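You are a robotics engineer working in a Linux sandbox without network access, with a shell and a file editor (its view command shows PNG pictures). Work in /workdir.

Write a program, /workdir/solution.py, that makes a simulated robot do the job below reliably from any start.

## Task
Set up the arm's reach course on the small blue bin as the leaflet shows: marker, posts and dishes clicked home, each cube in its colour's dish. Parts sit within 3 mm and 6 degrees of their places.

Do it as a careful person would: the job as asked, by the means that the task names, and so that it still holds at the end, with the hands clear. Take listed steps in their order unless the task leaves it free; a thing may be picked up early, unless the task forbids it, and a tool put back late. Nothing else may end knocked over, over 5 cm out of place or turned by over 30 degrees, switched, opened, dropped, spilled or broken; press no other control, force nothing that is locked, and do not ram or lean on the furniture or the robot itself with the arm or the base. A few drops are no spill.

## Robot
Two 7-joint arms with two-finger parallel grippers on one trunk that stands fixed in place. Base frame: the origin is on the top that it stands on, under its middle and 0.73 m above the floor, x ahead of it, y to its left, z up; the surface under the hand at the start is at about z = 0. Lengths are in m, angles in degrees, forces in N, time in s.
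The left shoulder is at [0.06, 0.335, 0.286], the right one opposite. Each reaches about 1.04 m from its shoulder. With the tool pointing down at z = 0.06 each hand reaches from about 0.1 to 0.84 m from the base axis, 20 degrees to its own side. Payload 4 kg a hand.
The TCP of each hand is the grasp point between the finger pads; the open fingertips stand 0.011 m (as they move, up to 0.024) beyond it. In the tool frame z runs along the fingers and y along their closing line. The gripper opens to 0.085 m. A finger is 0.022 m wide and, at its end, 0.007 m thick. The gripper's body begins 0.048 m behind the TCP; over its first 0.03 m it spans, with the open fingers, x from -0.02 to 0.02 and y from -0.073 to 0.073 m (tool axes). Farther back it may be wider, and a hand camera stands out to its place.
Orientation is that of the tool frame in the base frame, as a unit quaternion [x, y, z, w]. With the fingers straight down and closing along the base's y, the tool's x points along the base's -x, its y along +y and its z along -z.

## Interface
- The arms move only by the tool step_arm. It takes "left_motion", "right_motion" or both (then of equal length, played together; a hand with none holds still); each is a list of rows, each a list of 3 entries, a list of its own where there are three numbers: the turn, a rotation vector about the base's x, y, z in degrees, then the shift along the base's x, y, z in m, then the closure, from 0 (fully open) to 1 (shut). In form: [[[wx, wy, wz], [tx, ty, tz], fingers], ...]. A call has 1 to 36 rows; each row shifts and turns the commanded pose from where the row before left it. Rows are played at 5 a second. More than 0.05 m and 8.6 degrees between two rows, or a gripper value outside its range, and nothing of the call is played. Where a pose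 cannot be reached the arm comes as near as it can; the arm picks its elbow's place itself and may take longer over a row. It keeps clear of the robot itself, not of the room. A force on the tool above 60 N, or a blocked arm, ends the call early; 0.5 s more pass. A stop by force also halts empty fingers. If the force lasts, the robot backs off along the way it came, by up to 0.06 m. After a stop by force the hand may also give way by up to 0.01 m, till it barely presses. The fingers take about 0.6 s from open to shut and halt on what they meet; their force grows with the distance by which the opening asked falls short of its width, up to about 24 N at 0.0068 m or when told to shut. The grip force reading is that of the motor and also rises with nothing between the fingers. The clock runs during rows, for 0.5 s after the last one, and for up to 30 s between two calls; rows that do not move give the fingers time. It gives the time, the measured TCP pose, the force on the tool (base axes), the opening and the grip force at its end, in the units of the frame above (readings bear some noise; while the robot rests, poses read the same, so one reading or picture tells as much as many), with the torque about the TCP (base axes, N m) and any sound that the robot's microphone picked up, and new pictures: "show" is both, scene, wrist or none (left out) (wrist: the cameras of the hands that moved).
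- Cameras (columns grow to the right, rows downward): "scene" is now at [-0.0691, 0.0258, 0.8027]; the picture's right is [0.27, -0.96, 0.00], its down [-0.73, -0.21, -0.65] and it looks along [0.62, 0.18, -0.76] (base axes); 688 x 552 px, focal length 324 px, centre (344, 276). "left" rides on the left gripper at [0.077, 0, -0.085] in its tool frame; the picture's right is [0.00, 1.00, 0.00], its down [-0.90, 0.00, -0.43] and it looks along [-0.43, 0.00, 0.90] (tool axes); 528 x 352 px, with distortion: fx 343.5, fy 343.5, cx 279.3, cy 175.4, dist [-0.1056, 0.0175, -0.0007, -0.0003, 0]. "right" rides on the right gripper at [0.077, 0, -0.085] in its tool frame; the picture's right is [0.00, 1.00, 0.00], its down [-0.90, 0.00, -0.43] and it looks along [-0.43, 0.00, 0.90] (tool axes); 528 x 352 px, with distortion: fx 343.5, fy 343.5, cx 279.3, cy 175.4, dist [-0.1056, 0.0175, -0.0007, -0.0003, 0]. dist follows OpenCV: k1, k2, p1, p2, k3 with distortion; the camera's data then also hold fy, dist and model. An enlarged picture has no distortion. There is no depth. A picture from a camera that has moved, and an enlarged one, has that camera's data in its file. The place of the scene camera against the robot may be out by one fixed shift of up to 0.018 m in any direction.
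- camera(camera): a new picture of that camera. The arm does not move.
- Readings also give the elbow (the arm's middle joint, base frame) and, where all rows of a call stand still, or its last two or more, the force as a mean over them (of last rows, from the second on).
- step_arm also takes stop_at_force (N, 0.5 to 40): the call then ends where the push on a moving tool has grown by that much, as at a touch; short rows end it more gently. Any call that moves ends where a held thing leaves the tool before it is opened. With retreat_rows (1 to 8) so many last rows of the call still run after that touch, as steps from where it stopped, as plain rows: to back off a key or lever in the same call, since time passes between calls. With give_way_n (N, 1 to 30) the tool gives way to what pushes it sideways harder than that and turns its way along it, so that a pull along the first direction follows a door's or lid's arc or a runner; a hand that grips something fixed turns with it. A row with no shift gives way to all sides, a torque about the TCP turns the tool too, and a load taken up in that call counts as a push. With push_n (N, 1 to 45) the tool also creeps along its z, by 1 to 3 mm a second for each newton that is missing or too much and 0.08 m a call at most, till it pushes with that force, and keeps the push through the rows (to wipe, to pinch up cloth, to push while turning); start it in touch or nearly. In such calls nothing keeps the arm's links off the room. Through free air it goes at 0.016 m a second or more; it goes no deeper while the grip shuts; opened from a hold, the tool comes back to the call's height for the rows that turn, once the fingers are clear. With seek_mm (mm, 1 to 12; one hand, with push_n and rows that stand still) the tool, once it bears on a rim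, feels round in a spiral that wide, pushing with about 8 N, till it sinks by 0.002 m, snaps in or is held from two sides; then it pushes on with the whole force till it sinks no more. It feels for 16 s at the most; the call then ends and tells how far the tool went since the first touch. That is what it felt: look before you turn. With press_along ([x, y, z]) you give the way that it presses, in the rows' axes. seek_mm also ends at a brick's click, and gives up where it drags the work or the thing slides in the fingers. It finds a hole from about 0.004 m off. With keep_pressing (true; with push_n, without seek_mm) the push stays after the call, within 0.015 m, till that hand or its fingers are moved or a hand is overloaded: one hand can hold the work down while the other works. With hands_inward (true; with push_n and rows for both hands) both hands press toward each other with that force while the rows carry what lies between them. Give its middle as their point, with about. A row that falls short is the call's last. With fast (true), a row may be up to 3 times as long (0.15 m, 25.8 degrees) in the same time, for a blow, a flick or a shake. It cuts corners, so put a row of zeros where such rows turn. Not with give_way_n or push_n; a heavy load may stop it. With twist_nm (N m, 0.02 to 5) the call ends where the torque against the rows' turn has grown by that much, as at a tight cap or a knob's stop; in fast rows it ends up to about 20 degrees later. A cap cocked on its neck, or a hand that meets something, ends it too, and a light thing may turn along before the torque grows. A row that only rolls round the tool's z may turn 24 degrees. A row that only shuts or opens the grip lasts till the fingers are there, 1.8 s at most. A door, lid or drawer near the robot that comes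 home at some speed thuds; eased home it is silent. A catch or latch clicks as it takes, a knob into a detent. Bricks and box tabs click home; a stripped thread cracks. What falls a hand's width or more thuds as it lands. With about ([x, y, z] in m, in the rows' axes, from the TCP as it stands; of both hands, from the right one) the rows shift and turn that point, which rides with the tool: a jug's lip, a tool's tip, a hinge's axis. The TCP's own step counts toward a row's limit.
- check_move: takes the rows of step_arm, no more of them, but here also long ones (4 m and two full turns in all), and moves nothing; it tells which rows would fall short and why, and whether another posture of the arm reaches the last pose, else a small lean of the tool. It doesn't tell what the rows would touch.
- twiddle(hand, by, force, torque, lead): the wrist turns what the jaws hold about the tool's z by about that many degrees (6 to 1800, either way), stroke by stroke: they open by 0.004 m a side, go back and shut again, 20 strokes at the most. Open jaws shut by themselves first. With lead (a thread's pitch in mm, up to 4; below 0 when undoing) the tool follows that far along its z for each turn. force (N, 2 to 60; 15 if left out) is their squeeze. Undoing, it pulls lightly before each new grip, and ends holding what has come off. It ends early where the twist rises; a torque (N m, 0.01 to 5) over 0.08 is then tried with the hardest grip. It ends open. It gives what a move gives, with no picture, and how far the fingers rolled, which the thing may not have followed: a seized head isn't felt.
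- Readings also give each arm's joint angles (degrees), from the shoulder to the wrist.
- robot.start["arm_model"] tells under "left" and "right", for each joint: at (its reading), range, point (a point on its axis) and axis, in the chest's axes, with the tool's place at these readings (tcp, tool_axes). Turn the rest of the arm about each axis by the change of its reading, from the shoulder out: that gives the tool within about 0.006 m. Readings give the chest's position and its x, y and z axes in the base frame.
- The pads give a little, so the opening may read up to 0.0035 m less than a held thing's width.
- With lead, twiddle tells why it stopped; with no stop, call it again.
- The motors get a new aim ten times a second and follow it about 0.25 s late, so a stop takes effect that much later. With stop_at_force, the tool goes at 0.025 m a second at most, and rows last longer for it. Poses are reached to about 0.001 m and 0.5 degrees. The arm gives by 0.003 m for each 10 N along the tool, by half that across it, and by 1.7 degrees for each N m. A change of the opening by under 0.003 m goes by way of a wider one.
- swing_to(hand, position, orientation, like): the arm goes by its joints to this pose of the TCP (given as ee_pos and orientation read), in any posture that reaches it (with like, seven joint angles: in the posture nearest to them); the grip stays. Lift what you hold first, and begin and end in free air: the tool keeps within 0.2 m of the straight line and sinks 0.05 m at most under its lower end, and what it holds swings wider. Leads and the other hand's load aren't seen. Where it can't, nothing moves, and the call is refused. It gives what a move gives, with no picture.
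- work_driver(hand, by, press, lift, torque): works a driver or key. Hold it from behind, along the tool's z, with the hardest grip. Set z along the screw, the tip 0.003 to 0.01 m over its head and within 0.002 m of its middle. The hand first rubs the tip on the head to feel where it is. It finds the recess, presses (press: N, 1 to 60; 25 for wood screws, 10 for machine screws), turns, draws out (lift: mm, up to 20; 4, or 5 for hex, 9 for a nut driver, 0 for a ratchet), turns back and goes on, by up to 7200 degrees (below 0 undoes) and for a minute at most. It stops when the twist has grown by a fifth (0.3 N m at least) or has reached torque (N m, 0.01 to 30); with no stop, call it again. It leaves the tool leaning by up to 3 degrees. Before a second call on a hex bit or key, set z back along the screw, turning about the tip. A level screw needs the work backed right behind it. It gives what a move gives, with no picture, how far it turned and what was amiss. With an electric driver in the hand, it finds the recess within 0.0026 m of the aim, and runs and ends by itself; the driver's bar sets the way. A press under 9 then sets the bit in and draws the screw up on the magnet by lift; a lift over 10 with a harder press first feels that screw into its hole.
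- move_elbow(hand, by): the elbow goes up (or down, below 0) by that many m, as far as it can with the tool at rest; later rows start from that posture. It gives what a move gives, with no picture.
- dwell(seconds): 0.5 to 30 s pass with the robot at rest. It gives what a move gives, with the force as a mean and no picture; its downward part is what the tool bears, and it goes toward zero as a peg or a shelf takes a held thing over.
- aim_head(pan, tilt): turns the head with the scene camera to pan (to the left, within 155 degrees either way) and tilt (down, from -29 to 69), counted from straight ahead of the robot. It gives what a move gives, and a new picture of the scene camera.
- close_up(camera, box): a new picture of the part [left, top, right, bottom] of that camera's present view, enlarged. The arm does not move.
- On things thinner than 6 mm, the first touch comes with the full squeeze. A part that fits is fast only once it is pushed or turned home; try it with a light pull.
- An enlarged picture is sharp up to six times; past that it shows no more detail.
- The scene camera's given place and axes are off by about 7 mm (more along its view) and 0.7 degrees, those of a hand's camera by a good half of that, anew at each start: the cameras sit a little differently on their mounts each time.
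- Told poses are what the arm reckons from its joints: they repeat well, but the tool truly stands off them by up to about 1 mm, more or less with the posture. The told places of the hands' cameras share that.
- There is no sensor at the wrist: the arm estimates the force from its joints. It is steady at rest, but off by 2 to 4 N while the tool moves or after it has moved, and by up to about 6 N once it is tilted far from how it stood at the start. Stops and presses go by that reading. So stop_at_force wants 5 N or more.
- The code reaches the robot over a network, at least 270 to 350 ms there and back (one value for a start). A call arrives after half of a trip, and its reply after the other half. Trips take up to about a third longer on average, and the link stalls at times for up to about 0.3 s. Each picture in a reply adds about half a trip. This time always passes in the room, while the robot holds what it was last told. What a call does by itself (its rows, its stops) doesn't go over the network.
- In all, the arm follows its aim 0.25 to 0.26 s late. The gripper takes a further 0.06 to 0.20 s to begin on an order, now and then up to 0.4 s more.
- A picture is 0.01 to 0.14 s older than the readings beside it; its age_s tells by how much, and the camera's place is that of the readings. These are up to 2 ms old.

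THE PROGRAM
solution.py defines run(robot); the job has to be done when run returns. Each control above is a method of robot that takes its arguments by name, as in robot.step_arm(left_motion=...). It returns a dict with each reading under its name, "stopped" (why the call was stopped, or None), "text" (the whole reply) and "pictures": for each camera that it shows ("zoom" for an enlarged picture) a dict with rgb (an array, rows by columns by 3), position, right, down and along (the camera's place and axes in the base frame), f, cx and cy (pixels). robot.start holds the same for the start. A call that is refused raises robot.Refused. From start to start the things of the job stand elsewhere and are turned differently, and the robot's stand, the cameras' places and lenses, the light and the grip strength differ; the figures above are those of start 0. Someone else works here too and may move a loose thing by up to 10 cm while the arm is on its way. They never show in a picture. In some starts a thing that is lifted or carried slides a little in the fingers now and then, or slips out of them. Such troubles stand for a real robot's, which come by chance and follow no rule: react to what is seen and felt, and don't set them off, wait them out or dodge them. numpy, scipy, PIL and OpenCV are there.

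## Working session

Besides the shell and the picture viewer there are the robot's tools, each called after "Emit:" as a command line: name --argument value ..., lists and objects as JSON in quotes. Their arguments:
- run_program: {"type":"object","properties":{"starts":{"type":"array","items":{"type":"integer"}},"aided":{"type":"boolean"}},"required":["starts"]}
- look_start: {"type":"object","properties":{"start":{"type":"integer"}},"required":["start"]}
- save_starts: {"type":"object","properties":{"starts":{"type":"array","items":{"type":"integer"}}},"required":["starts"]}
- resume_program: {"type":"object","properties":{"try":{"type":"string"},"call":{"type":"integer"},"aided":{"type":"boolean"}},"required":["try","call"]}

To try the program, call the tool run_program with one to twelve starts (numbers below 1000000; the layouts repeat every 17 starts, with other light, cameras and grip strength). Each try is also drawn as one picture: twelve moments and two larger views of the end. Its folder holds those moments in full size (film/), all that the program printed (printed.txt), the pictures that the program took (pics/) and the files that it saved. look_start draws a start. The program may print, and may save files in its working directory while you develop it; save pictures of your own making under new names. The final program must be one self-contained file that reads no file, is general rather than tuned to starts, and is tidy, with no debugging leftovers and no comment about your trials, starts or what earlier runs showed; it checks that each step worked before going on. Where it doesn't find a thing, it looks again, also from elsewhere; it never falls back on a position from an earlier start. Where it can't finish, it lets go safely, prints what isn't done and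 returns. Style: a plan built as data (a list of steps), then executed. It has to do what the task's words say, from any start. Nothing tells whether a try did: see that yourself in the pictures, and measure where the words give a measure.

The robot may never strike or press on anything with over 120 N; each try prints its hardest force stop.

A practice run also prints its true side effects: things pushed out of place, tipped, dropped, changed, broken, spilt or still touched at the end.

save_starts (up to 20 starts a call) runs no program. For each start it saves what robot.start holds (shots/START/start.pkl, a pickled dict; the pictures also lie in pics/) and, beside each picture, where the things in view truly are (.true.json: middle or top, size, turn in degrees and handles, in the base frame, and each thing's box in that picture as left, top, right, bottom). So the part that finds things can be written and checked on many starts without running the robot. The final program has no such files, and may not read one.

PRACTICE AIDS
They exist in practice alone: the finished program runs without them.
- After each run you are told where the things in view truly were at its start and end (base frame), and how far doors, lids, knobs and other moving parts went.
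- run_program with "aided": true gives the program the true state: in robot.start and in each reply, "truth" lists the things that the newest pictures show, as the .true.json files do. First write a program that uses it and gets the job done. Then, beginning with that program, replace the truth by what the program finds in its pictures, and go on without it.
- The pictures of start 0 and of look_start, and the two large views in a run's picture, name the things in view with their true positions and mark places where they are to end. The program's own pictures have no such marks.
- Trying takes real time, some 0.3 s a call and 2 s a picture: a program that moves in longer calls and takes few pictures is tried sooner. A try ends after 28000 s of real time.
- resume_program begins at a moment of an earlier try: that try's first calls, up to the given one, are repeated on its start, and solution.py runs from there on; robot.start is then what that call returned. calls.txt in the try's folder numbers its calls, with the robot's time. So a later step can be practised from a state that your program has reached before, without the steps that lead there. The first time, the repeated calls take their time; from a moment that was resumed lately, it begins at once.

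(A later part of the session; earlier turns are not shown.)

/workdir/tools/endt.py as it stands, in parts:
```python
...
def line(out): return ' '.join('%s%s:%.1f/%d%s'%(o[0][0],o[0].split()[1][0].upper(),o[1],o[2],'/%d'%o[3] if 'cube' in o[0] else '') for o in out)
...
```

```bash
cd /workdir && grep -n -i "leaflet" solution.py; sed -n 1,140p solution.py
```

```text
19:# The leaflet's course: (column, row) of each hole, counted from the plate's middle by a reader who has
33:LEAFLET_HALF, LEAFLET_DEPTH, LEAFLET_TOP, LEAFLET_LEAN = 0.21, 0.195, 0.268, np.radians(27)
227:    """The leaflet on its stand: x along its lower edge, y from that edge to the back."""
232:        face = z * np.sin(LEAFLET_LEAN) - y * np.cos(LEAFLET_LEAN)
233:        return np.maximum.reduce([face, np.abs(x) - LEAFLET_HALF, y - LEAFLET_DEPTH, z - LEAFLET_TOP])
238:        return np.stack([across, up * np.sin(LEAFLET_LEAN), up * np.cos(LEAFLET_LEAN)], -1)
301:    """The course's parts by name, in the order of the leaflet's steps, the low ones first."""
321:UNSEEN = Obstacle(Block(3, 3, 0.5 + LEAFLET_TOP), make_pose(place=(0, 0, -0.5)), 0, False)
327:# The borders of the workplace, counted from the bin's foot: the wall behind the leaflet and the next table's stands.
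329:           Obstacle(Block(1, 1, LEAFLET_TOP), make_pose(place=(1.46, 1.08, 0)), 0, False)]
338:        self.leaflet = None
357:        """The part's place as the leaflet has it."""
372:        """The obstacles that stay where they are: the robot's stand, the bin, the leaflet and the course so far."""
374:        if self.leaflet is not None:
375:            found.append(Obstacle(Easel, self.leaflet, 0.008, False))
630:def find_leaflet(view):
631:    """The leaflet's pose and a score, from its three black drawings of the plate."""
1667:    def find_leaflet(self):
1668:        """Finds the leaflet's stand, the one tall thing near the bin. Till then the hand stays above its height."""
1678:            pose, score = (None, 0) if view is None else find_leaflet(view)
1681:        world.leaflet, world.stay_high = best_pose, False
2218:    """The leaflet's steps in their order. Within a step, a part that failed is tried again after the others."""
2228:            Step("find the leaflet's stand", Job.find_leaflet, (), 2, True),
"""Sets up the reach course on the small blue bin.

The job is a list of steps (build_plan) that Job carries out. Every part is found by fitting its shape
to the hand camera's pictures, and is checked after the grip, over its place and after the release.
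Poses are 4 x 4 matrices in the base frame; a part's own frame has its origin in the middle of its
lower end and z along its axis. Lengths are in m.
"""
import itertools
from collections import namedtuple

import cv2
import numpy as np
from scipy.optimize import least_squares
from scipy.sparse.csgraph import dijkstra
from scipy.spatial import Delaunay
from scipy.spatial.distance import cdist
from scipy.spatial.transform import Rotation

# The leaflet's course: (column, row) of each hole, counted from the plate's middle by a reader who has
# the yellow stripe nearest. Columns grow to the right, rows away from the stripe.
MARKER_HOLE = (1, -2)
POST_HOLES = {"yellow": (-1, -1), "green": (1, 0), "orange": (-1, 1), "pink": (0, 2)}
TOLERANCE, TURN_TOLERANCE = 0.003, 6

# The kit's measures.
PITCH = np.array([0.045, 0.046])
HOLES = np.array([[i * PITCH[0], j * PITCH[1], 0] for i in range(-1, 2) for j in range(-2, 3)])
PLATE_TOP, RIM_TOP, LID_FLOOR, HOLDER_TOP = 0.133, 0.128, 0.117, 0.018
STRIPE = np.array([[x, y, 0] for x in np.linspace(-0.066, 0.066, 11) for y in (-0.121, -0.111, -0.101)])
BIN_HALF, PLATE_HALF = (0.111, 0.165), (0.066, 0.121)
PEG, PIN, DISH_FLOOR, DISH_TOP, CUBE = 0.012, 0.010, 0.018, 0.024, 0.031
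POST_BODY = {"yellow": 0.028, "green": 0.042, "orange": 0.056, "pink": 0.070}
LEAFLET_HALF, LEAFLET_DEPTH, LEAFLET_TOP, LEAFLET_LEAN = 0.21, 0.195, 0.268, np.radians(27)

# Colours: hue and its tolerance (degrees), and the saturations at which a pixel begins to count,
# counts in full, and is too strong to count.
Colour = namedtuple("Colour", "hue tolerance faint full strong")
PLASTIC = {"yellow": Colour(50, 15, 0.25, 0.50, 2), "green": Colour(135, 32, 0.18, 0.38, 2),
           "orange": Colour(23, 14, 0.42, 0.60, 2), "pink": Colour(325, 30, 0.15, 0.32, 2)}
PAPER = {"yellow": Colour(49, 22, 0.10, 0.24, 0.68), "green": Colour(130, 40, 0.06, 0.15, 0.52),
         "orange": Colour(25, 16, 0.12, 0.26, 0.68), "pink": Colour(330, 32, 0.08, 0.20, 2)}
WOOD, BLUE, WHITE = Colour(30, 16, 0.12, 0.24, 0.58), Colour(203, 20, 0.35, 0.55, 2), None

# The hand, in the tool frame.
FULL_OPENING, FINGER_HALF = 0.0853, 0.011
CAMERA_PLACE = np.array([0.077, 0, -0.085])
CAMERA_AXES = np.array([[0, 1, 0], [-0.9025, 0, -0.4307], [-0.4307, 0, 0.9025]]).T
TOOL_DOWN = np.diag([-1.0, 1.0, -1.0])
UP = np.array([0.0, 0.0, 1.0])
AROUND = np.array([[1, 0, 0], [-1, 0, 0], [0, 1, 0], [0, -1, 0]])
RANDOM = np.random.default_rng(0)

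# The way to and from a part, how far the fingers open to let it go, and the tool's greatest lean (degrees).
LIFT, BACK, LET_GO, STEEPEST = 0.025, 0.075, 0.011, 70

# Square grips: how much wider than the part the fingers open, and how much higher than usual they take it.
# Rough grips, which only serve to fetch a part out of a corner, open by more.
Style = namedtuple("Style", "spare higher")
STYLES = (Style(0.016, 0), Style(0.009, 0.004))
ROUGH_SPARES = (0.012, 0.022, 0.032)

# The cost of a rough grip beyond which the part is rather pushed out of its corner first.
AWKWARD = 10

# The tilts (degrees) at which a part that has fallen can lie on the level.
LYING = {"marker": (90, 47, 180), "post": (90,), "dish": (47, 180, 90), "cube": (), "holder": ()}

# The levels on which a part with a peg can stand, and how deep it is sunk in them.
STANDS = ((0, 0), (HOLDER_TOP, PEG), (HOLDER_TOP, 0), (LID_FLOOR, 0), (PLATE_TOP, PEG), (PLATE_TOP, 0))

# Forces (N) that feel for a seat, that find a peg's hole, that click a part home and that overcome a stiff catch.
FEEL, PROBE, CLICK, STIFF = 6, 11, 17, 27

# Where a part is tried around its aim while it meets the rim of its seat: a honeycomb, from the middle outward.
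NUDGES = sorted((0.0015 * np.array([i + j / 2, 0.866 * j])
                 for i in range(-2, 3) for j in range(-2, 3) if abs(i + j) <= 2),
                key=lambda nudge: np.hypot(nudge[0], 1.1 * nudge[1]))

# Scores of a sighting: enough to follow a known part, to take it for found, to reach for it,
# and to be certain of it and of the way up in which it rests.
FOLLOWED, FOUND, SURE, CERTAIN = 0.30, 0.42, 0.60, 0.78


class Setback(Exception):
    """An attempt that did not work out and may be tried again."""


# ---------------------------------------------------------------- geometry

def unit(vector):
    vector = np.asarray(vector, float)
    return vector / np.maximum(np.linalg.norm(vector, axis=-1, keepdims=True), 1e-12)


def wrap(angle):
    return (angle + np.pi) % (2 * np.pi) - np.pi


def ramp(value, low, high):
    return np.clip((value - low) / (high - low), 0, 1)


def make_pose(rotation=np.eye(3), place=(0, 0, 0)):
    rotation, place = np.asarray(rotation, float), np.asarray(place, float)
    pose = np.zeros(np.broadcast_shapes(rotation.shape[:-2], place.shape[:-1]) + (4, 4))
    pose[..., :3, :3], pose[..., :3, 3], pose[..., 3, 3] = rotation, place, 1
    return pose


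def turn(axis, angle):
    """Rotation matrices about 'x', 'y' or 'z' for angles (radians) of any shape."""
    angle = np.asarray(angle, float)
    vectors = angle.reshape(-1, 1) * np.eye(3)["xyz".index(axis)]
    return Rotation.from_rotvec(vectors).as_matrix().reshape(angle.shape + (3, 3))


def level_pose(x, y, z, yaw):
    return make_pose(turn("z", yaw), np.stack(np.broadcast_arrays(x, y, z), -1))


def yaw_of(pose):
    return np.arctan2(pose[..., 1, 0], pose[..., 0, 0])


def tilt_of(pose):
    return np.degrees(np.arccos(np.clip(pose[..., 2, 2], -1, 1)))


def shifted(pose, by):
    return make_pose(pose[..., :3, :3], pose[..., :3, 3] + by)


def to_world(pose, points):
    """Points of a frame in the base frame; several poses give one set of points each."""
    place = pose[..., :3, 3] if pose.ndim == 2 else pose[..., None, :3, 3]
    return np.asarray(points) @ pose[..., :3, :3].swapaxes(-1, -2) + place


def to_local(pose, points):
    return (np.asarray(points) - pose[:3, 3]) @ pose[:3, :3]
```

```bash
cd /workdir && python3 - <<'EOF'
import cv2,glob,numpy as np
fs=sorted(glob.glob('runs/032_start515/film/*.png'))
ims=[cv2.imread(f) for f in fs]
print(ims[0].shape)
out=[]
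for f,i in zip(fs,ims):
    h,w=i.shape[:2]; s=w/688
    c=i[int(150*s):int(450*s),int(0*s):int(340*s)]
    c=cv2.resize(c,(510,450))
    cv2.line(c,(375,0),(375,450),(0,0,255),1)
    cv2.putText(c,f.split('/')[-1],(5,20),0,0.6,(0,0,255),2); out.append(c)
cv2.imwrite('view/m.png',np.vstack([np.hstack(out[i:i+3]) for i in range(0,12,3)]))
EOF
sed -n 222,242p solution.py; sed -n 315,410p solution.py; sed -n 625,680p solution.py; sed -n 1625,1700p solution.py
```

```text
(400, 640, 3)
                                  beyond(np.abs(rim + 0.01) - 0.01, np.abs(z - RIM_TOP + 0.012) - 0.012),
                                  beyond(x - 0.04, y - BIN_HALF[1] - 0.012, np.abs(z - 0.105) - 0.012)])


class Easel:
    """The leaflet on its stand: x along its lower edge, y from that edge to the back."""

    @staticmethod
    def distance(points):
        x, y, z = np.moveaxis(points, -1, 0)
        face = z * np.sin(LEAFLET_LEAN) - y * np.cos(LEAFLET_LEAN)
        return np.maximum.reduce([face, np.abs(x) - LEAFLET_HALF, y - LEAFLET_DEPTH, z - LEAFLET_TOP])

    @staticmethod
    def on_sheet(spots):
        across, up = np.moveaxis(np.asarray(spots, float), -1, 0)
        return np.stack([across, up * np.sin(LEAFLET_LEAN), up * np.cos(LEAFLET_LEAN)], -1)


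class Part:
    """A thing on the table. A part of the course also knows what carries it, and where."""


# Margin is the least gap that the hand keeps; the fingertips may come that near a floor without cost.
Obstacle = namedtuple("Obstacle", "shape pose margin floor")
TABLE = Obstacle(Block(3, 3, 0.5), make_pose(place=(0, 0, -0.5)), 0.001, True)
LOW_AIR = Obstacle(Block(3, 3, 0.555), make_pose(place=(0, 0, -0.5)), 0, False)
UNSEEN = Obstacle(Block(3, 3, 0.5 + LEAFLET_TOP), make_pose(place=(0, 0, -0.5)), 0, False)
STAND = [Obstacle(Block(0.095, 0.035, 0.125), make_pose(place=(-0.03, 0, 0)), 0.005, False),
         Obstacle(Block(0.055, 0.055, 0.07), np.eye(4), 0.003, False),
         Obstacle(Block(0.03, 0.018, 0.68), make_pose(turn("y", -0.19), (0, 0, 0.1)), 0.010, False),
         Obstacle(Block(0.09, 0.09, 0.22), make_pose(place=(-0.10, 0, 0.70)), 0.015, False)]

# The borders of the workplace, counted from the bin's foot: the wall behind the leaflet and the next table's stands.
BORDERS = [Obstacle(Block(3, 1, 2), make_pose(place=(0, 1.68, 0)), 0, False),
           Obstacle(Block(1, 1, LEAFLET_TOP), make_pose(place=(1.46, 1.08, 0)), 0, False)]


class World:
    """What is known of the room."""

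    def __init__(self, parts):
        self.parts = parts
        self.plate = None
        self.leaflet = None
        self.holder = Part("post holder", "holder", Block(0.024, 0.140, HOLDER_TOP), WOOD)
        self.arm_bases = []
        self.stay_high = True
        self.table_spots = []

    def move_plate(self, pose):
        """Takes a new pose of the plate; what sits on it goes along."""
        for part in self.parts.values():
            if part.seated:
                part.pose = pose @ np.linalg.inv(self.plate) @ part.pose
        self.plate = pose

    @property
    def foot(self):
        """The plate's frame, lowered to the table."""
        return shifted(self.plate, -UP * self.plate[2, 3])

    def goal(self, part):
        """The part's place as the leaflet has it."""
        return (self.plate if part.base is None else self.goal(part.base)) @ make_pose(place=part.seat)

    def landing(self, part):
        """The part's place on what carries it, as that stands now."""
        base = self.plate if part.base is None else part.base.pose
        return make_pose(self.plate[:3, :3], to_world(base, part.seat))

    def offset(self, part):
        """How far the part is from its place: the shift of its middle, and its turn in degrees."""
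        error = np.linalg.inv(self.goal(part)) @ part.pose
        twist = abs(np.degrees(wrap(4 * yaw_of(error))) / 4) * (part.kind == "cube")
        return np.linalg.norm(to_world(error, part.shape.middle) - part.shape.middle), np.hypot(tilt_of(error), twist)

    def fixtures(self, without=None):
        """The obstacles that stay where they are: the robot's stand, the bin, the leaflet and the course so far."""
        found = STAND + self.arm_bases
        if self.leaflet is not None:
            found.append(Obstacle(Easel, self.leaflet, 0.008, False))
        if self.plate is not None:
            found.append(Obstacle(Block(*PLATE_HALF, self.plate[2, 3]), self.foot, 0.001, True))
            found.append(Obstacle(Tub, self.foot, 0.001, False))
        for part in [self.holder] + [part for part in self.parts.values() if part.home]:
            if part.pose is not None and part is not without:
                carries = part is self.holder or (without is not None and part is without.base)
                found.append(Obstacle(part.shape, part.pose, 0.001 if carries else 0.002, carries))
        return found

    def things(self, without=None):
        """The fixtures and the loose parts."""
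        return self.fixtures(without) + [Obstacle(part.shape, part.pose, 0.002, False) for part in self.parts.values()
                                         if part.pose is not None and not part.home and part is not without]

    def obstacles(self, arm, without=None):
        """All that an arm has to keep clear of."""
        borders = [] if self.plate is None else [item._replace(pose=self.foot @ item.pose) for item in BORDERS]
        return [UNSEEN if self.stay_high else TABLE, arm.other_arm] + borders + self.things(without)

    def in_workplace(self, points):
        """Whether a part may be at the points: not far from the bin, beyond the table's edge or across the next one."""
        x, y, _ = np.moveaxis(to_local(self.plate, points), -1, 0)
        return (np.hypot(x, y) < 0.6) & (x < 0.43) & (y > -0.28)

    def exposure(self, points):
        """From 0 to 1: how near the points are to the table's open edge, over which a part that falls may roll."""
        return ramp(to_local(self.plate, points)[..., 1], 0.05, -0.25) ** 2

    def on_known_table(self, points):
        """Whether the points lie among spots where something has been seen to stand."""
        return Delaunay(np.array(self.table_spots)[:, :2]).find_simplex(points[..., :2]) >= 0

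    def floor(self, points):
        """The height of what lies under the points. Those that are low enough may be under the bin's rim."""
        points = np.asarray(points, float)

    values = least_squares(misfit, start, x_scale=0.001).x
    return level_pose(*values[:2], PLATE_TOP, values[2]), values[3:], np.median(np.abs(misses(values)))


def find_leaflet(view):
    """The leaflet's pose and a score, from its three black drawings of the plate."""
    drawings = [(-0.133, 0.194, -0.21), (0.001, 0.062, -0.21), (0.136, 0.067, 0.0)]
    inner = [(x, y, 0) for x in (-0.018, 0, 0.018) for y in (-0.024, -0.008, 0.012, 0.032)]
    outer = [(x, y, 0) for x in (-0.041, 0.041) for y in (-0.034, -0.012, 0.010, 0.034)]
    dark, bright = (Easel.on_sheet([to_world(level_pose(x, y, 0, lean), spots)[:, :2] for x, y, lean in drawings])
                    for spots in (inner, outer))
    light = np.log(view.rgb.mean(2))
    smooth = blur(light, 1.5)

    def score(values):
        poses = level_pose(values[:, 0], values[:, 1], 0, values[:, 2])
        total = 0
        for inside, outside in zip(dark, bright):
            pixels = view.project(to_world(poses, np.concatenate([inside, outside])))
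            shade = sample(smooth, pixels)
            low, high = shade[:, :len(inside)], shade[:, len(inside):]
            contrast = high.mean(1) - low.mean(1) - high.std(1) - 0.5 * low.std(1)
            total = total + np.tanh(np.maximum(contrast, 0)) * view.shows(pixels).all(1)
        return total * (((view.eye - poses[:, :3, 3]) * poses[:, :3, 1]).sum(1) < 0)

    size = 0.022 * view.focal / 0.5
    yaws = np.radians(np.arange(0, 360, 4))
    guesses = [np.zeros((1, 3))]
    for pixel in peaks(blur(light, 2 * size) - blur(light, 0.6 * size), size, 0.08, 25):
        for middle in dark.mean(1):
            places = view.on_level(pixel, middle[2]) - turn("z", yaws) @ middle
            guesses.append(np.column_stack([places[:, :2], yaws]))
    guesses = np.concatenate(guesses)
    random = np.random.default_rng(0)
    for spread in (0.012, 0.008, 0.005, 0.003, 0.002):
        kept = guesses[np.argsort(-score(guesses))[:25]]
        guesses = np.concatenate([kept] + [kept + random.normal(0, spread, kept.shape) * (1, 1, 6) for _ in range(60)])
    scores = score(guesses)
    x, y, yaw = guesses[scores.argmax()]
    return level_pose(x, y, 0, yaw), scores.max()


# Score tells how well the shape fits; alone, how surely it is this part: it shows in full and its colour ends at
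# its outline. Tint goes from 0, where it has another part's colour, to 1. Lead tells how clearly a lying part's peg
# is at this end rather than the other.
Sighting = namedtuple("Sighting", "pose score alone tint lead", defaults=(0.0, 0.0, 0.5, 0.0))
Outline = namedtuple("Outline", "points normals rim")


class Fitter:
    """Fits a part's shape to a view: by its colour's outline first, then by the edges."""

    # Brightness and two colour differences, the latter weighted up since shadows have none.
    CHANNELS = np.float32([[0.33, 0.34, 0.33], [1.2, -1.2, 0], [0.6, 0.6, -1.2]])
    # From coarse to fine: how far to each side of the outline the picture is probed, and the weight of the edges.
# ---------------------------------------------------------------- the job

class Job:
    """Carries out the steps of the plan."""

    def __init__(self, robot):
        self.world = World(build_kit())
        self.hands = Hands(robot, self.world)
        self.way_back = None
        self.inspected = False

    # Getting to know the table

    def find_bin(self):
        """Finds the plate with the head camera, parking the arms where they are in the way."""
        hands = self.hands
        aims = [None] + [(pan, tilt) for tilt in (50, 66) for pan in (15, 55, -25, -65)]
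        for parked, tries in ((hands.arms[1], aims[:1]), (hands.arms[0], aims)):
            hands.select(parked)
            hands.park()
            for aim in tries:
                reply = hands.call("aim_head", pan=aim[0], tilt=aim[1]) if aim else hands.call("camera", camera="scene")
                self.world.plate = self.plate_in_scene(View(reply["pictures"]["scene"]))
                if self.world.plate is not None:
                    hands.select(hands.arms[0])
                    return
        raise Setback("the peg plate was not found")

    def plate_in_scene(self, view):
        blue = blur(np.float32(likeness(view.hsv, BLUE)), 0.08 * view.focal)
        for pixel in peaks(blue, 0.15 * view.focal, 0.08, 4):
            near = view.on_level(pixel, PLATE_TOP)
            half = np.minimum(np.array([0.30, 0.24]) * view.scale(near), view.size / 2)
            middle = np.clip(pixel, half, view.size - half)
            if np.hypot(*near[:2]) < 1.2:
                box = [int(edge) for edge in (*middle - half, *middle + half)]
                zoom = self.hands.call("close_up", camera="scene", box=box)["pictures"]["zoom"]
                plate = find_plate(View(zoom, cast=view.cast), near)
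                if plate is not None:
                    return plate
        return None

    def find_leaflet(self):
        """Finds the leaflet's stand, the one tall thing near the bin. Till then the hand stays above its height."""
        world = self.world
        self.use(min(self.hands.arms, key=lambda arm: np.linalg.norm(arm.shoulder - world.plate[:3, 3])), False)
        spread = np.array([[x, y, 0] for x in (-0.2, -0.1, 0, 0.1, 0.2) for y in (-0.08, 0, 0.08)])
        best_pose, best_score = None, 1.2
        for tried, bearing in enumerate(np.radians([0, 25, -25, 90, -90, 180])):
            if best_score > 2 or (best_pose is not None and tried >= 3):
                break
            frame = world.plate @ make_pose(turn("z", bearing)) @ make_pose(place=(0, 0.38, -0.02))
            view = self.hands.look_at(frame[:3, 3], 0.48, to_world(frame, spread), facing=unit(UP - frame[:3, 1]))
            pose, score = (None, 0) if view is None else find_leaflet(view)
            if score > best_score:
                best_pose, best_score = pose, score
        world.leaflet, world.stay_high = best_pose, False

    def use(self, arm, calibrated=True):
        """Changes to an arm. Its camera is measured against the plate's holes before its first work."""
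        if arm is not self.hands.arm:
            self.hands.park()
            self.hands.select(arm)
        if calibrated and not arm.calibrated:
            self.calibrate()

    def calibrate(self):
        sightings, tools = [], []
        for distance in (0.36, 0.27, 0.22, 0.30, 0.24, 0.28, 0.33):
            view = self.view_plate(distance, tools)
            tools.append(self.hands.tool)
            holes, pixels = match_holes(view, self.world.plate)
            if len(holes) >= 6:
                sightings.append((view, holes, pixels))
            if len(sightings) >= 4:
                plate, mount, misfit = adjust(sightings, self.world.plate, with_mount=True)
```

View /workdir/view/m.png

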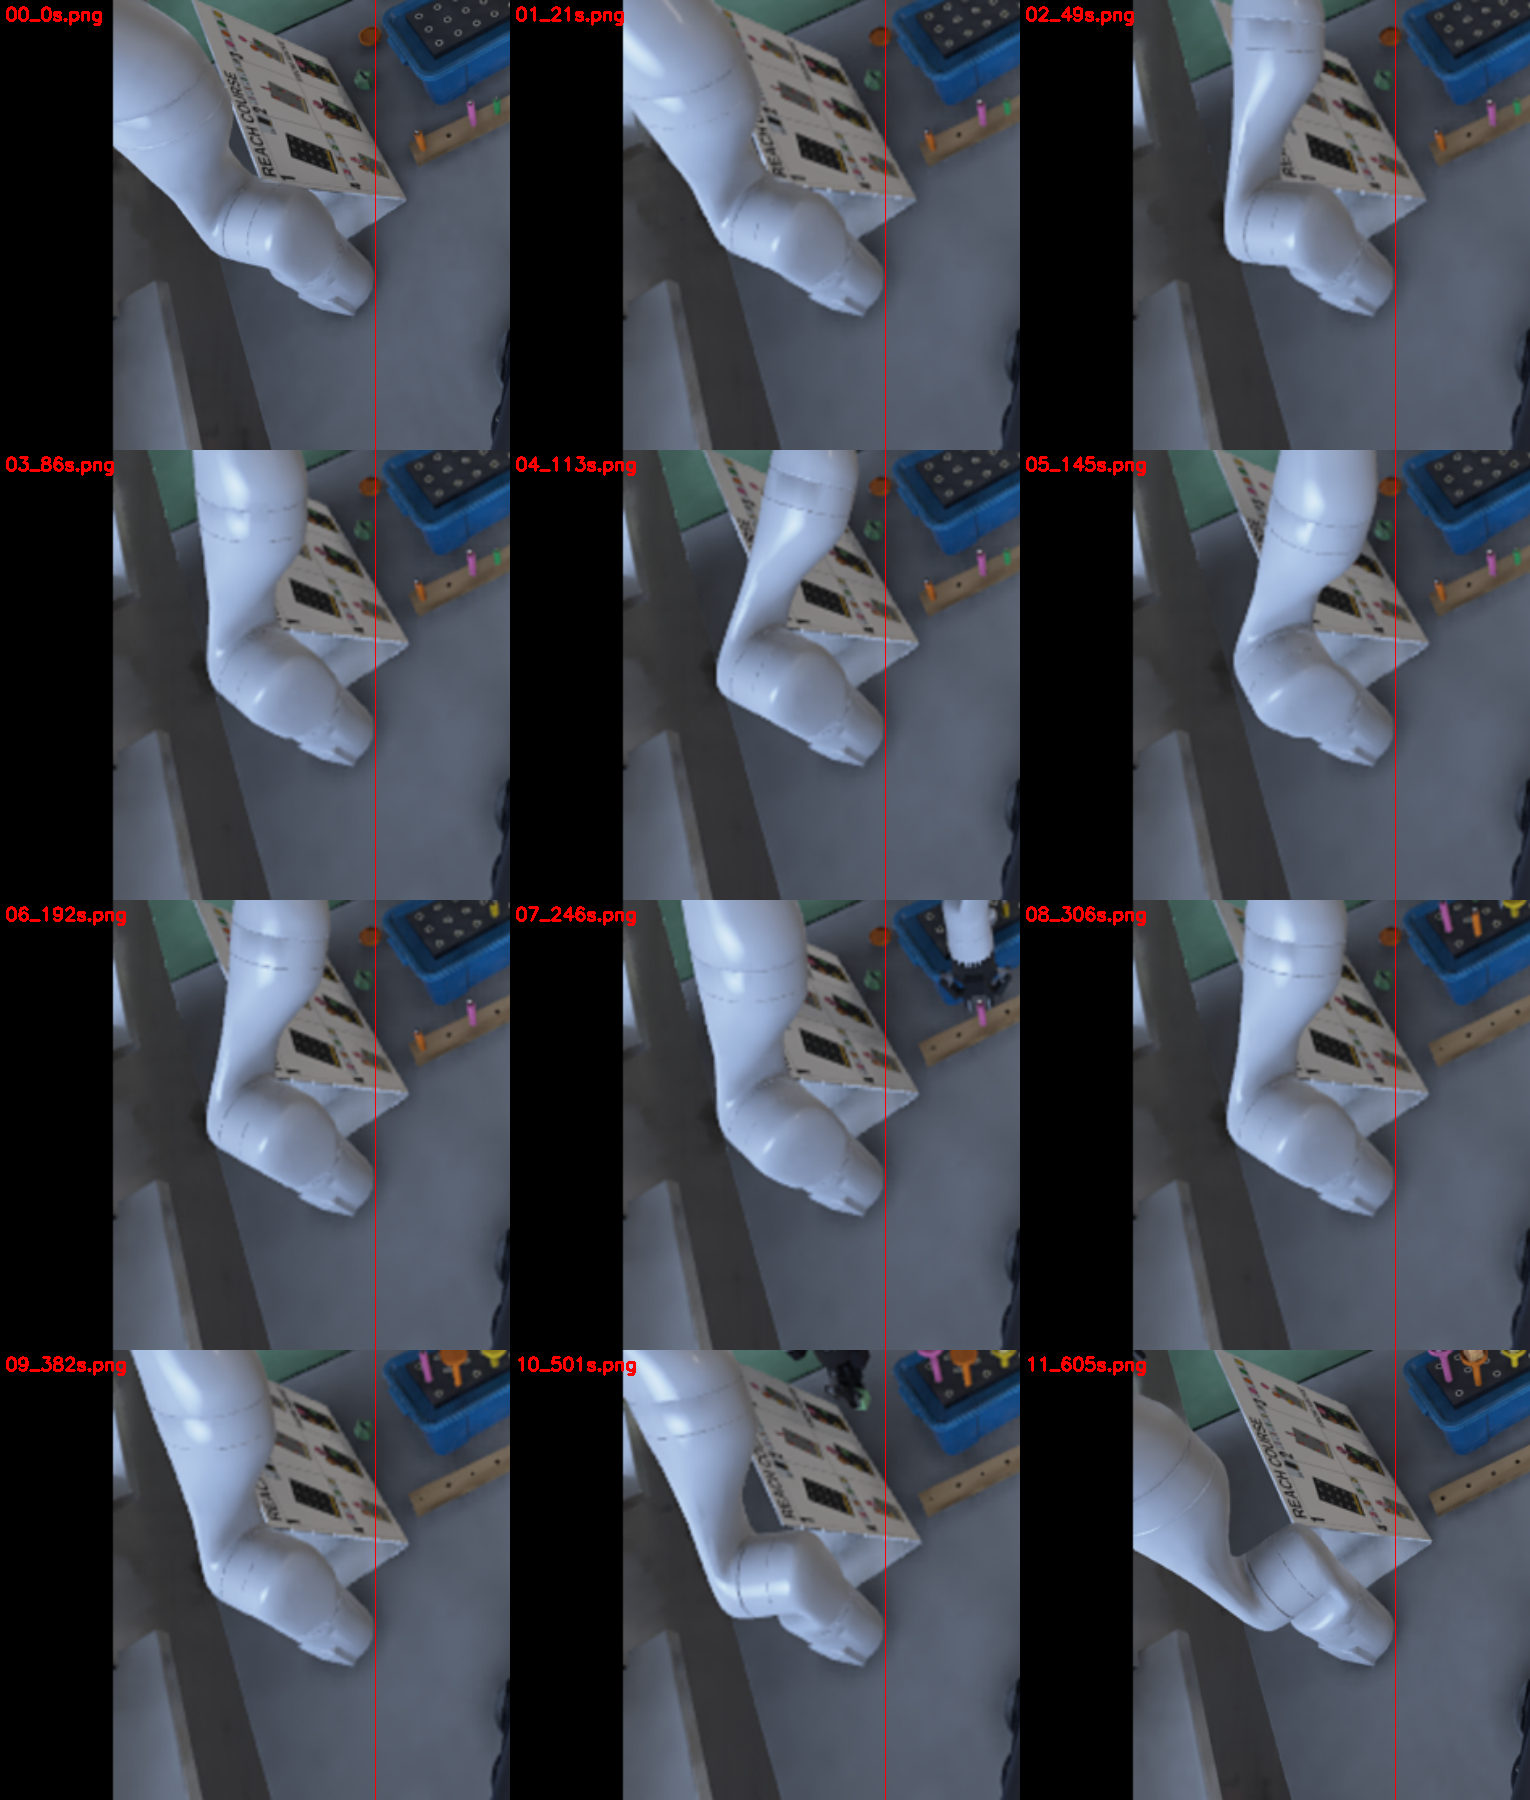

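```bash
cd /workdir && grep -n "^class \|^def " solution.py | sed -n 1,200p | awk -F: '$1>860 && $1<1460' ; sed -n 905,1185p solution.py
```

```text
872:def footings(fitter, world, pixels, stance):
885:def spot(view, world, part, obstacles):
905:def visible_share(view, part, pose, obstacles):
910:def follow(view, world, part, obstacles):
936:def seated_fit(view, world, part, obstacles):
950:def held_fit(view, part, pose, spread):
958:class Arm:
1026:def finger_reach(opening):
1031:def both_sides(balls):
1036:def finger_balls(opening):
1043:def body_balls(opening):
1054:def hand_hulls(opening):
1065:def load_balls(part, grip):
1071:def clearance(obstacles, centres, radii, fingers=0):
1081:class Router:
1167:class LoadRouter(Router):
1184:def approach(tools):
1196:def serving_costs(arm, world, part, tools, grips, jaws, leeway=0.0):
1224:def can_serve(move, world, part, leeway):
1229:def spun(part, pose):
1242:def jaws_for(width, spare=LET_GO):
1246:def off_floor(tools, floor, opening, reach, least=0.0):
1253:def contact(shape, grips, reach):
1260:def best_picks(arm, world, part, joints, tools, grips, costs, jaws, leeway=0.0):
1280:def square_picks(arm, world, part, joints, pose):
1298:def end_picks(arm, world, part, joints, pose):
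1315:def rough_picks(arm, world, part, joints, pose):
1333:def shoving_ways(world, part, pose):
1353:def shoves(arm, world, part, joints, pose):
1376:def place_options(move, world, part, goals):
1388:def direct_move(picks, world, part):
1400:def side_moves(picks, world, part, rotations):
1424:def set_down_rotations(part, most=180):
1430:def can_carry(move, world, part):
1437:def table_cells(world):
1445:def best_view(arm, world, hand, joints, target, distance, points, weights, earlier, facing):
def visible_share(view, part, pose, obstacles):
    corners = to_world(pose, part.shape.edges(UP)[0][::3])
    return (view.shows(view.project(corners)) & ~hidden(obstacles, corners, view.eye, 0.002)).mean()


def follow(view, world, part, obstacles):
    """A new sighting of a loose part near its known pose.

    One with a peg may be end for end where it lies, and in a hole or on top of the board where it stands.
    """
    fitter, floor = Fitter(view, part, part.middle, obstacles), world.floor(part.middle)
    upright = part.pose[2, 2] > 0.9 and not part.propped
    leeway = freedom(part, part.pose, part.propped, [0.004] * 3, 6)
    if upright and floor == PLATE_TOP:
        leeway = dict(spread=(0.002, 0.002, 0.001, 2, 2, 6 * (part.kind == "cube")))
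    seen = fitter.refit(part.pose, **leeway)
    if part.pegged and upright:
        sight = (view.eye - part.middle) / (view.eye - part.middle)[2]
        for level, sunk in STANDS:
            rise = level - sunk - part.pose[2, 3]
            if 0.003 < abs(rise) < 0.02 and level in world.floors_at(part.middle + rise * sight):
                other = fitter.refit(shifted(seen.pose, (level - sunk - seen.pose[2, 3]) * sight), **leeway)
                seen = other if other.score > seen.score + 0.02 else seen
    if part.pegged and abs(part.pose[2, 2]) < 0.5:
        lead = fitter.end_marks(seen.pose) - fitter.end_marks(part.flipped(seen.pose))
        if -lead > part.lead + 0.02:
            return seen._replace(pose=part.flipped(seen.pose), lead=-lead)
        return seen._replace(lead=lead)
    return seen


def seated_fit(view, world, part, obstacles):
    """A sighting of a part at its place, where it can only be off by the play that its seat leaves."""
    start = world.landing(part)
    fitter = Fitter(view, part, start[:3, 3], obstacles)
    if part.pegged:
        return fitter.refit(start, (0.0003, 0.0003, 0, 2.5, 2.5, 0), pivot=PEG * UP)
    start = shifted(start, np.clip((part.pose - start)[:3, 3], -0.005, 0.005) * (1, 1, 0))
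    if part.kind == "dish":
        return fitter.refit(start, (0.002, 0.002, 0, 1.5, 1.5, 0), pivot=PIN * UP)
    flat = fitter.refit(start, (0.002, 0.002, 0, 0, 0, 4))
    perched = flat if flat.score > 0.7 else fitter.refit(shifted(start, 0.003 * UP), (0.004, 0.004, 0.002, 8, 8, 6))
    return perched if perched.score > flat.score + 0.15 else flat


def held_fit(view, part, pose, spread):
    """A sighting of a held part. Spread counts across the fingers' closing line, along it, and upward."""
    axes = turn("z", np.arctan2(-pose[0, 1], pose[1, 1]))
    return Fitter(view, part, to_world(pose, part.shape.middle)).refit(pose, spread, axes=axes)


# ---------------------------------------------------------------- planning

class Arm:
    """One arm's kinematics, from the model that the robot tells, and the mount of its camera."""

    def __init__(self, start, side):
        model = start["arm_model"][side]
        axes, origin = np.array(start["chest axes"]).T, np.array(start["chest position"])
        self.side = side
        self.mount = np.zeros(7)
        self.calibrated = False
        self.other_arm = None
        self.casts = []
        self.grip_middles = [0.0]
        self.told = np.radians(model["at"])
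        self.limits = np.radians(model["range"]).T
        self.points = np.array(model["point"]) @ axes.T + origin
        self.axes = unit(np.array(model["axis"]) @ axes.T)
        self.tool = make_pose(Rotation.from_matrix(axes @ np.array(model["tool_axes"]).T).as_matrix(),
                              axes @ model["tcp"] + origin)
        tool, points, axes = (values[0] for values in self.forward(np.zeros((1, 7))))
        self.signs = np.sign(axes[:, 1] + axes[:, 2])
        self.stretched = tool[:3, :3]
        self.shoulder = np.append(points[0, :2], points[1, 2])
        self.upper, self.fore, self.hand = np.diff([*points[1::2, 2], tool[2, 3]])
        outward = np.sign(self.shoulder[1])
        self.parking = make_pose(turn("z", np.radians(-120 * outward)) @ TOOL_DOWN, (0.24, 0.62 * outward, 0.40))
        self.parked = self.inverse(self.parking[None])[0]

    def forward(self, joints):
        """Tool poses, points on the joints and the joints' axes for rows of joint angles."""
        rotation, shift = np.tile(np.eye(3), (len(joints), 1, 1)), np.zeros((len(joints), 3))
        points, axes = [], []
        for point, axis, angle in zip(self.points, self.axes, (joints - self.told).T):
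            points.append(rotation @ point + shift)
            axes.append(rotation @ axis)
            rotation = rotation @ Rotation.from_rotvec(angle[:, None] * axis).as_matrix()
            shift = points[-1] - rotation @ point
        return make_pose(rotation, shift) @ self.tool, np.stack(points, 1), np.stack(axes, 1)

    def inverse(self, tools):
        """Joint angles with the elbow up for rows of tool poses, and the room (radians) left to the limits."""
        aims = tools[:, :3, 3].copy()
        for _ in range(3):
            reach = aims - self.hand * tools[:, :3, 2] - self.shoulder
            bend = np.arccos(np.clip(((reach ** 2).sum(1) - self.upper ** 2 - self.fore ** 2)
                                     / (2 * self.upper * self.fore), -1, 1))
            pan = np.arctan2(reach[:, 1], reach[:, 0])
            lift = (np.arctan2(np.hypot(reach[:, 0], reach[:, 1]), reach[:, 2])
                    - np.arctan2(self.fore * np.sin(bend), self.upper + self.fore * np.cos(bend)))
            wrist = (turn("z", pan) @ turn("y", lift + bend)).swapaxes(1, 2) @ tools[:, :3, :3] @ self.stretched.T
            pitch = np.arccos(np.clip(wrist[:, 2, 2], -1, 1))
            joints = self.signs * np.stack([pan, lift, 0 * pan, bend, np.arctan2(wrist[:, 1, 2], wrist[:, 0, 2]),
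                                            pitch, np.arctan2(wrist[:, 2, 1], -wrist[:, 2, 0])], 1)
            misses = tools[:, :3, 3] - self.forward(joints)[0][:, :3, 3]
            aims += misses
        room = np.minimum(joints - self.limits[0], self.limits[1] - joints).min(1)
        room = np.minimum.reduce([room, pitch - np.radians(12), bend - np.radians(12)])
        return joints, np.where(np.linalg.norm(misses, axis=1) < 0.008, room, -1)

    def balls(self, joints, hand, tools=None):
        """Centres (a set for each row of joints) and radii of the hand's balls, then of the arm's."""
        found, points, _ = self.forward(joints)
        shoulder, elbow, wrist = (points[:, None, k] for k in (1, 3, 5))
        shares = np.linspace(0.4, 1, 5)[:, None], np.linspace(0.15, 1, 7)[:, None]
        centres = [to_world(found if tools is None else tools, hand[:, :3]),
                   shoulder + shares[0] * (elbow - shoulder), elbow + shares[1] * (wrist - elbow)]
        return np.concatenate(centres, 1), np.concatenate([hand[:, 3], [0.05] * 4, [0.07], [0.05] * 6, [0.06]])


def finger_reach(opening):
    """How far the fingertips stand beyond the TCP."""
    return np.sqrt(0.057 ** 2 - (opening / 2 - 0.0051) ** 2) - 0.032


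def both_sides(balls):
    balls = np.array(balls, float)
    return np.concatenate([balls, balls[balls[:, 1] > 0] * (1, -1, 1, 1)])


def finger_balls(opening):
    """Balls (x, y, z, radius in the tool frame) that cover the fingers."""
    half, tip = opening / 2, finger_reach(opening)
    pads = [(x, half + 0.0035, tip - back, 0.0037) for x in (-0.0075, 0, 0.0075) for back in (0.0035, 0.015, 0.028)]
    return both_sides(pads + [(0, half + 0.008, tip - back, 0.007) for back in (0.014, 0.027)])


def body_balls(opening):
    """Balls that cover the rest of the hand and its cameras."""
    half, tip = opening / 2, finger_reach(opening)
    links = [(x, half + 0.008, tip - 0.044, 0.011) for x in (-0.006, 0.006)]
    links += list(np.linspace((0, half + 0.024, tip - 0.05, 0.012), (0, 0.060, -0.08, 0.014), 4))
    palm = [(0, 0.015, -0.068, 0.021), (0, 0.025, -0.09, 0.022), (-0.042, 0, -0.095, 0.019), (-0.042, 0, -0.112, 0.019)]
    stem = [(0, 0, z, 0.043) for z in np.linspace(-0.125, -0.265, 5)]
    cameras = [(0.081, 0, -0.098, 0.024), (0.055, 0, -0.112, 0.012), *((0.062, y, -0.155, 0.023) for y in (0, 0.03))]
    return both_sides(links + palm + stem + cameras)


def hand_hulls(opening):
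    """Sets of corners (tool frame) around the pads, knuckles and links, which the hand's camera can't see past."""
    half, tip = opening / 2, finger_reach(opening)
    pad = [(half + out, tip - back) for out in (0, 0.008) for back in (0.0005, 0.038)]
    knuckle = [(half + out, tip - back) for out, back in ((0.007, 0.012), (0.016, 0.019), (0.021, 0.04), (0.002, 0.038),
                                                          (0.001, 0.06), (0.02, 0.06))]
    link = [(half + 0.010, tip - 0.042), (half + 0.028, tip - 0.042), (0.075, -0.075), (half + 0.005, tip - 0.07)]
    return [np.array([(x, side * y, z) for x in (-FINGER_HALF, FINGER_HALF) for y, z in corners])
            for corners in (pad, knuckle, link) for side in (-1, 1)]


def load_balls(part, grip):
    """Small balls on a held part; grip is its pose in the tool frame."""
    points = to_world(grip, part.shape.edges(np.array([1.0, 0, 0]))[0][::3])
    return np.concatenate([points, np.full(points.shape[:-1] + (1,), 0.002)], -1)


def clearance(obstacles, centres, radii, fingers=0):
    """The least gap beyond the margins for each set of balls, and the same but for fingers near a floor."""
    least = roomy = np.full(centres.shape[:-2], np.inf)
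    for item in obstacles:
        gaps = item.shape.distance(to_local(item.pose, centres)) - radii - item.margin
        least = np.minimum(least, gaps.min(-1))
        roomy = np.minimum(roomy, gaps[..., fingers * item.floor:].min(-1))
    return least, roomy


class Router:
    """Finds postures that lead clear of everything from start to goal. Barred lists (from, to) pairs to leave out."""

    def __init__(self, arm, obstacles, hand, start, goal, barred=()):
        self.arm, self.obstacles, self.hand, self.barred = arm, obstacles + [LOW_AIR], hand, barred
        self.ends = np.array([start, goal])
        self.tools = arm.forward(self.ends)[0]
        self.slack = self.gaps(self.ends) - 0.002
        self.limits = arm.limits + [[0.05], [-0.05]]
        self.detours = [UP * z for z in (0.04, 0.08, 0.15, 0.25)]

    def route(self):
        """The route over postures near the straight way, or else through a narrow passage; None if there is none."""
        raised, room = self.arm.inverse(np.concatenate([shifted(self.tools, detour) for detour in self.detours]))
        lifted = [np.linspace(*self.ends, 7) - np.eye(7)[1] * angle for angle in (0.15, 0.3, 0.5)]
        scattered = np.repeat(lifted[1], 12, 0) + RANDOM.normal(0, 0.3, (84, 7))
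        nodes = np.clip(np.concatenate([raised[room > 0.05], *lifted, scattered]), *self.limits)
        route = self.shortest(nodes[self.free(nodes)])
        return self.passage() if route is None else route

    def gaps(self, joints):
        return clearance(self.obstacles, *self.arm.balls(joints, self.hand))[0]

    def free(self, joints):
        """Whether postures keep their distance from everything. Near the route's ends, less will do."""
        away = cdist(self.arm.forward(joints)[0][:, :3, 3], self.tools[:, :3, 3])
        return self.gaps(joints) >= np.minimum((self.slack + 0.2 * away).min(1), 0.02)

    def clear(self, first, second):
        return (not any(np.abs(np.array(pair) - [first, second]).max() < 0.05 for pair in self.barred)
                and self.free(np.linspace(first, second, int(3 + np.abs(second - first).sum() / 0.03))).all())

    def lengths(self, nodes):
        """What it costs to go from each of the nodes to each other."""
        places = self.arm.forward(nodes)[0][:, :3, 3]
        return (0.3 + cdist(nodes, nodes, "chebyshev") + 0.15 * cdist(nodes, nodes, "cityblock")
                + 3 * cdist(places, places))

    def shortest(self, nodes):
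        """The shortest clear route over some of the nodes, or None."""
        nodes = np.concatenate([self.ends, nodes])
        lengths, checked = self.lengths(nodes), {}
        while len(checked) < 200:
            before = dijkstra(lengths, indices=0, return_predecessors=True)[1]
            if before[1] < 0:
                break
            route = [1]
            while route[0] != 0:
                route.insert(0, before[route[0]])
            for leg in zip(route, route[1:]):
                checked[leg] = checked.get(leg) or self.clear(*nodes[list(leg)])
                if not checked[leg]:
                    lengths[leg] = np.inf
                    break
            else:
                return nodes[route]
        return None

    def passage(self):
        """Grows a tree of free postures from each end till they meet. Gives the route through them, or None."""
        trees = [[[end]] for end in self.ends]
        for side in (0, 1) * 125:
            own, other = (np.array([branch[-1] for branch in trees[k]]) for k in (side, 1 - side))
            joining = np.argsort(cdist(other, own).min(1) + RANDOM.uniform(0, 0.5, len(other)))[:3]
            around = RANDOM.choice(np.concatenate([own, other]), 9) + RANDOM.normal(0, (1, 1, 0, 1, 1, 1, 0.5), (9, 7))
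            aims = np.concatenate([other[joining], np.clip(around, *self.limits)])
            roots = cdist(aims, own).argmin(1)
            shares = np.minimum(1, 0.9 / (np.abs(aims - own[roots]).sum(1, keepdims=True) + 1e-9))
            lines = np.linspace(own[roots], own[roots] + shares * (aims - own[roots]), 21, axis=1)[:, 1:]
            counts = self.free(lines.reshape(-1, 7)).reshape(len(aims), -1).cumprod(1).sum(1)
            for k, (root, line, count) in enumerate(zip(roots, lines, counts)):
                if k < len(joining) and count == len(line) and shares[k] == 1:
                    return self.shortened((trees[side][root] + trees[1 - side][joining[k]][::-1])[::1 - 2 * side])
                if count > 2:
                    trees[side].append(trees[side][root] + [line[count - 2]])
        return None

    def shortened(self, route):
        """The route without the postures that can be skipped."""
        kept = [0]
        while kept[-1] < len(route) - 1:
            skips = (k for k in range(len(route) - 1, kept[-1] + 1, -1) if self.clear(route[kept[-1]], route[k]))
            kept.append(next(skips, kept[-1] + 1))
        return np.array(route)[kept]


class LoadRouter(Router):
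    """A router for a hand that holds a part. It keeps that away from the table's edge, and low while it is near."""

    def __init__(self, world, *arguments):
        super().__init__(*arguments)
        self.world = world
        self.detours += [detour + inward * world.plate[:3, 1] for detour in (0 * UP, *self.detours[:3])
                         for inward in (0.06, 0.12, 0.18)]

    def lengths(self, nodes):
        halfway = (nodes[:, None] + nodes) / 2
        places = self.arm.forward(halfway.reshape(-1, 7))[0][:, :3, 3].reshape(len(nodes), -1, 3)
        risks, ends = self.world.exposure(places) * np.maximum(places[..., 2], 0), places.diagonal().T
        mean_risks = (4 * risks + risks.diagonal() + risks.diagonal()[:, None]) / 6
        return super().lengths(nodes) + 200 * cdist(ends, ends) * mean_risks


def approach(tools):
    """The way out from tool poses: up by LIFT, then back along the fingers to the hover pose.
```

```bash
cd /workdir && cmp solution.py runs/032_start526/solution.py && echo "same file as tried"; grep -n -i -E "open\(|truth|imwrite|imread|pickle|np\.save|np\.load|sleep|debug|todo|trial|earlier run" solution.py; grep -n "print(" solution.py; grep -n "^import\|^from" solution.py; python3 -m py_compile solution.py && echo compiles
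```

```text
same file as tried
770:            trials = self.random.multivariate_normal(values, scatter, 70 * len(basis))
771:            pixels = self.view.project(to_world(posed(trials), outline.points))
779:            best = trials[np.argsort(0.003 * (trials ** 2).sum(1) - scores)[:7 * len(basis)]]
2241:            print(f"{step.title}: {trouble}")
2245:            print(f"getting clear: {trouble}")
2255:    print("Not done: " + ", ".join(missing) if missing else "The course is set up.")
8:import itertools
9:from collections import namedtuple
11:import cv2
12:import numpy as np
13:from scipy.optimize import least_squares
14:from scipy.sparse.csgraph import dijkstra
15:from scipy.spatial import Delaunay
16:from scipy.spatial.distance import cdist
17:from scipy.spatial.transform import Rotation
compiles
```

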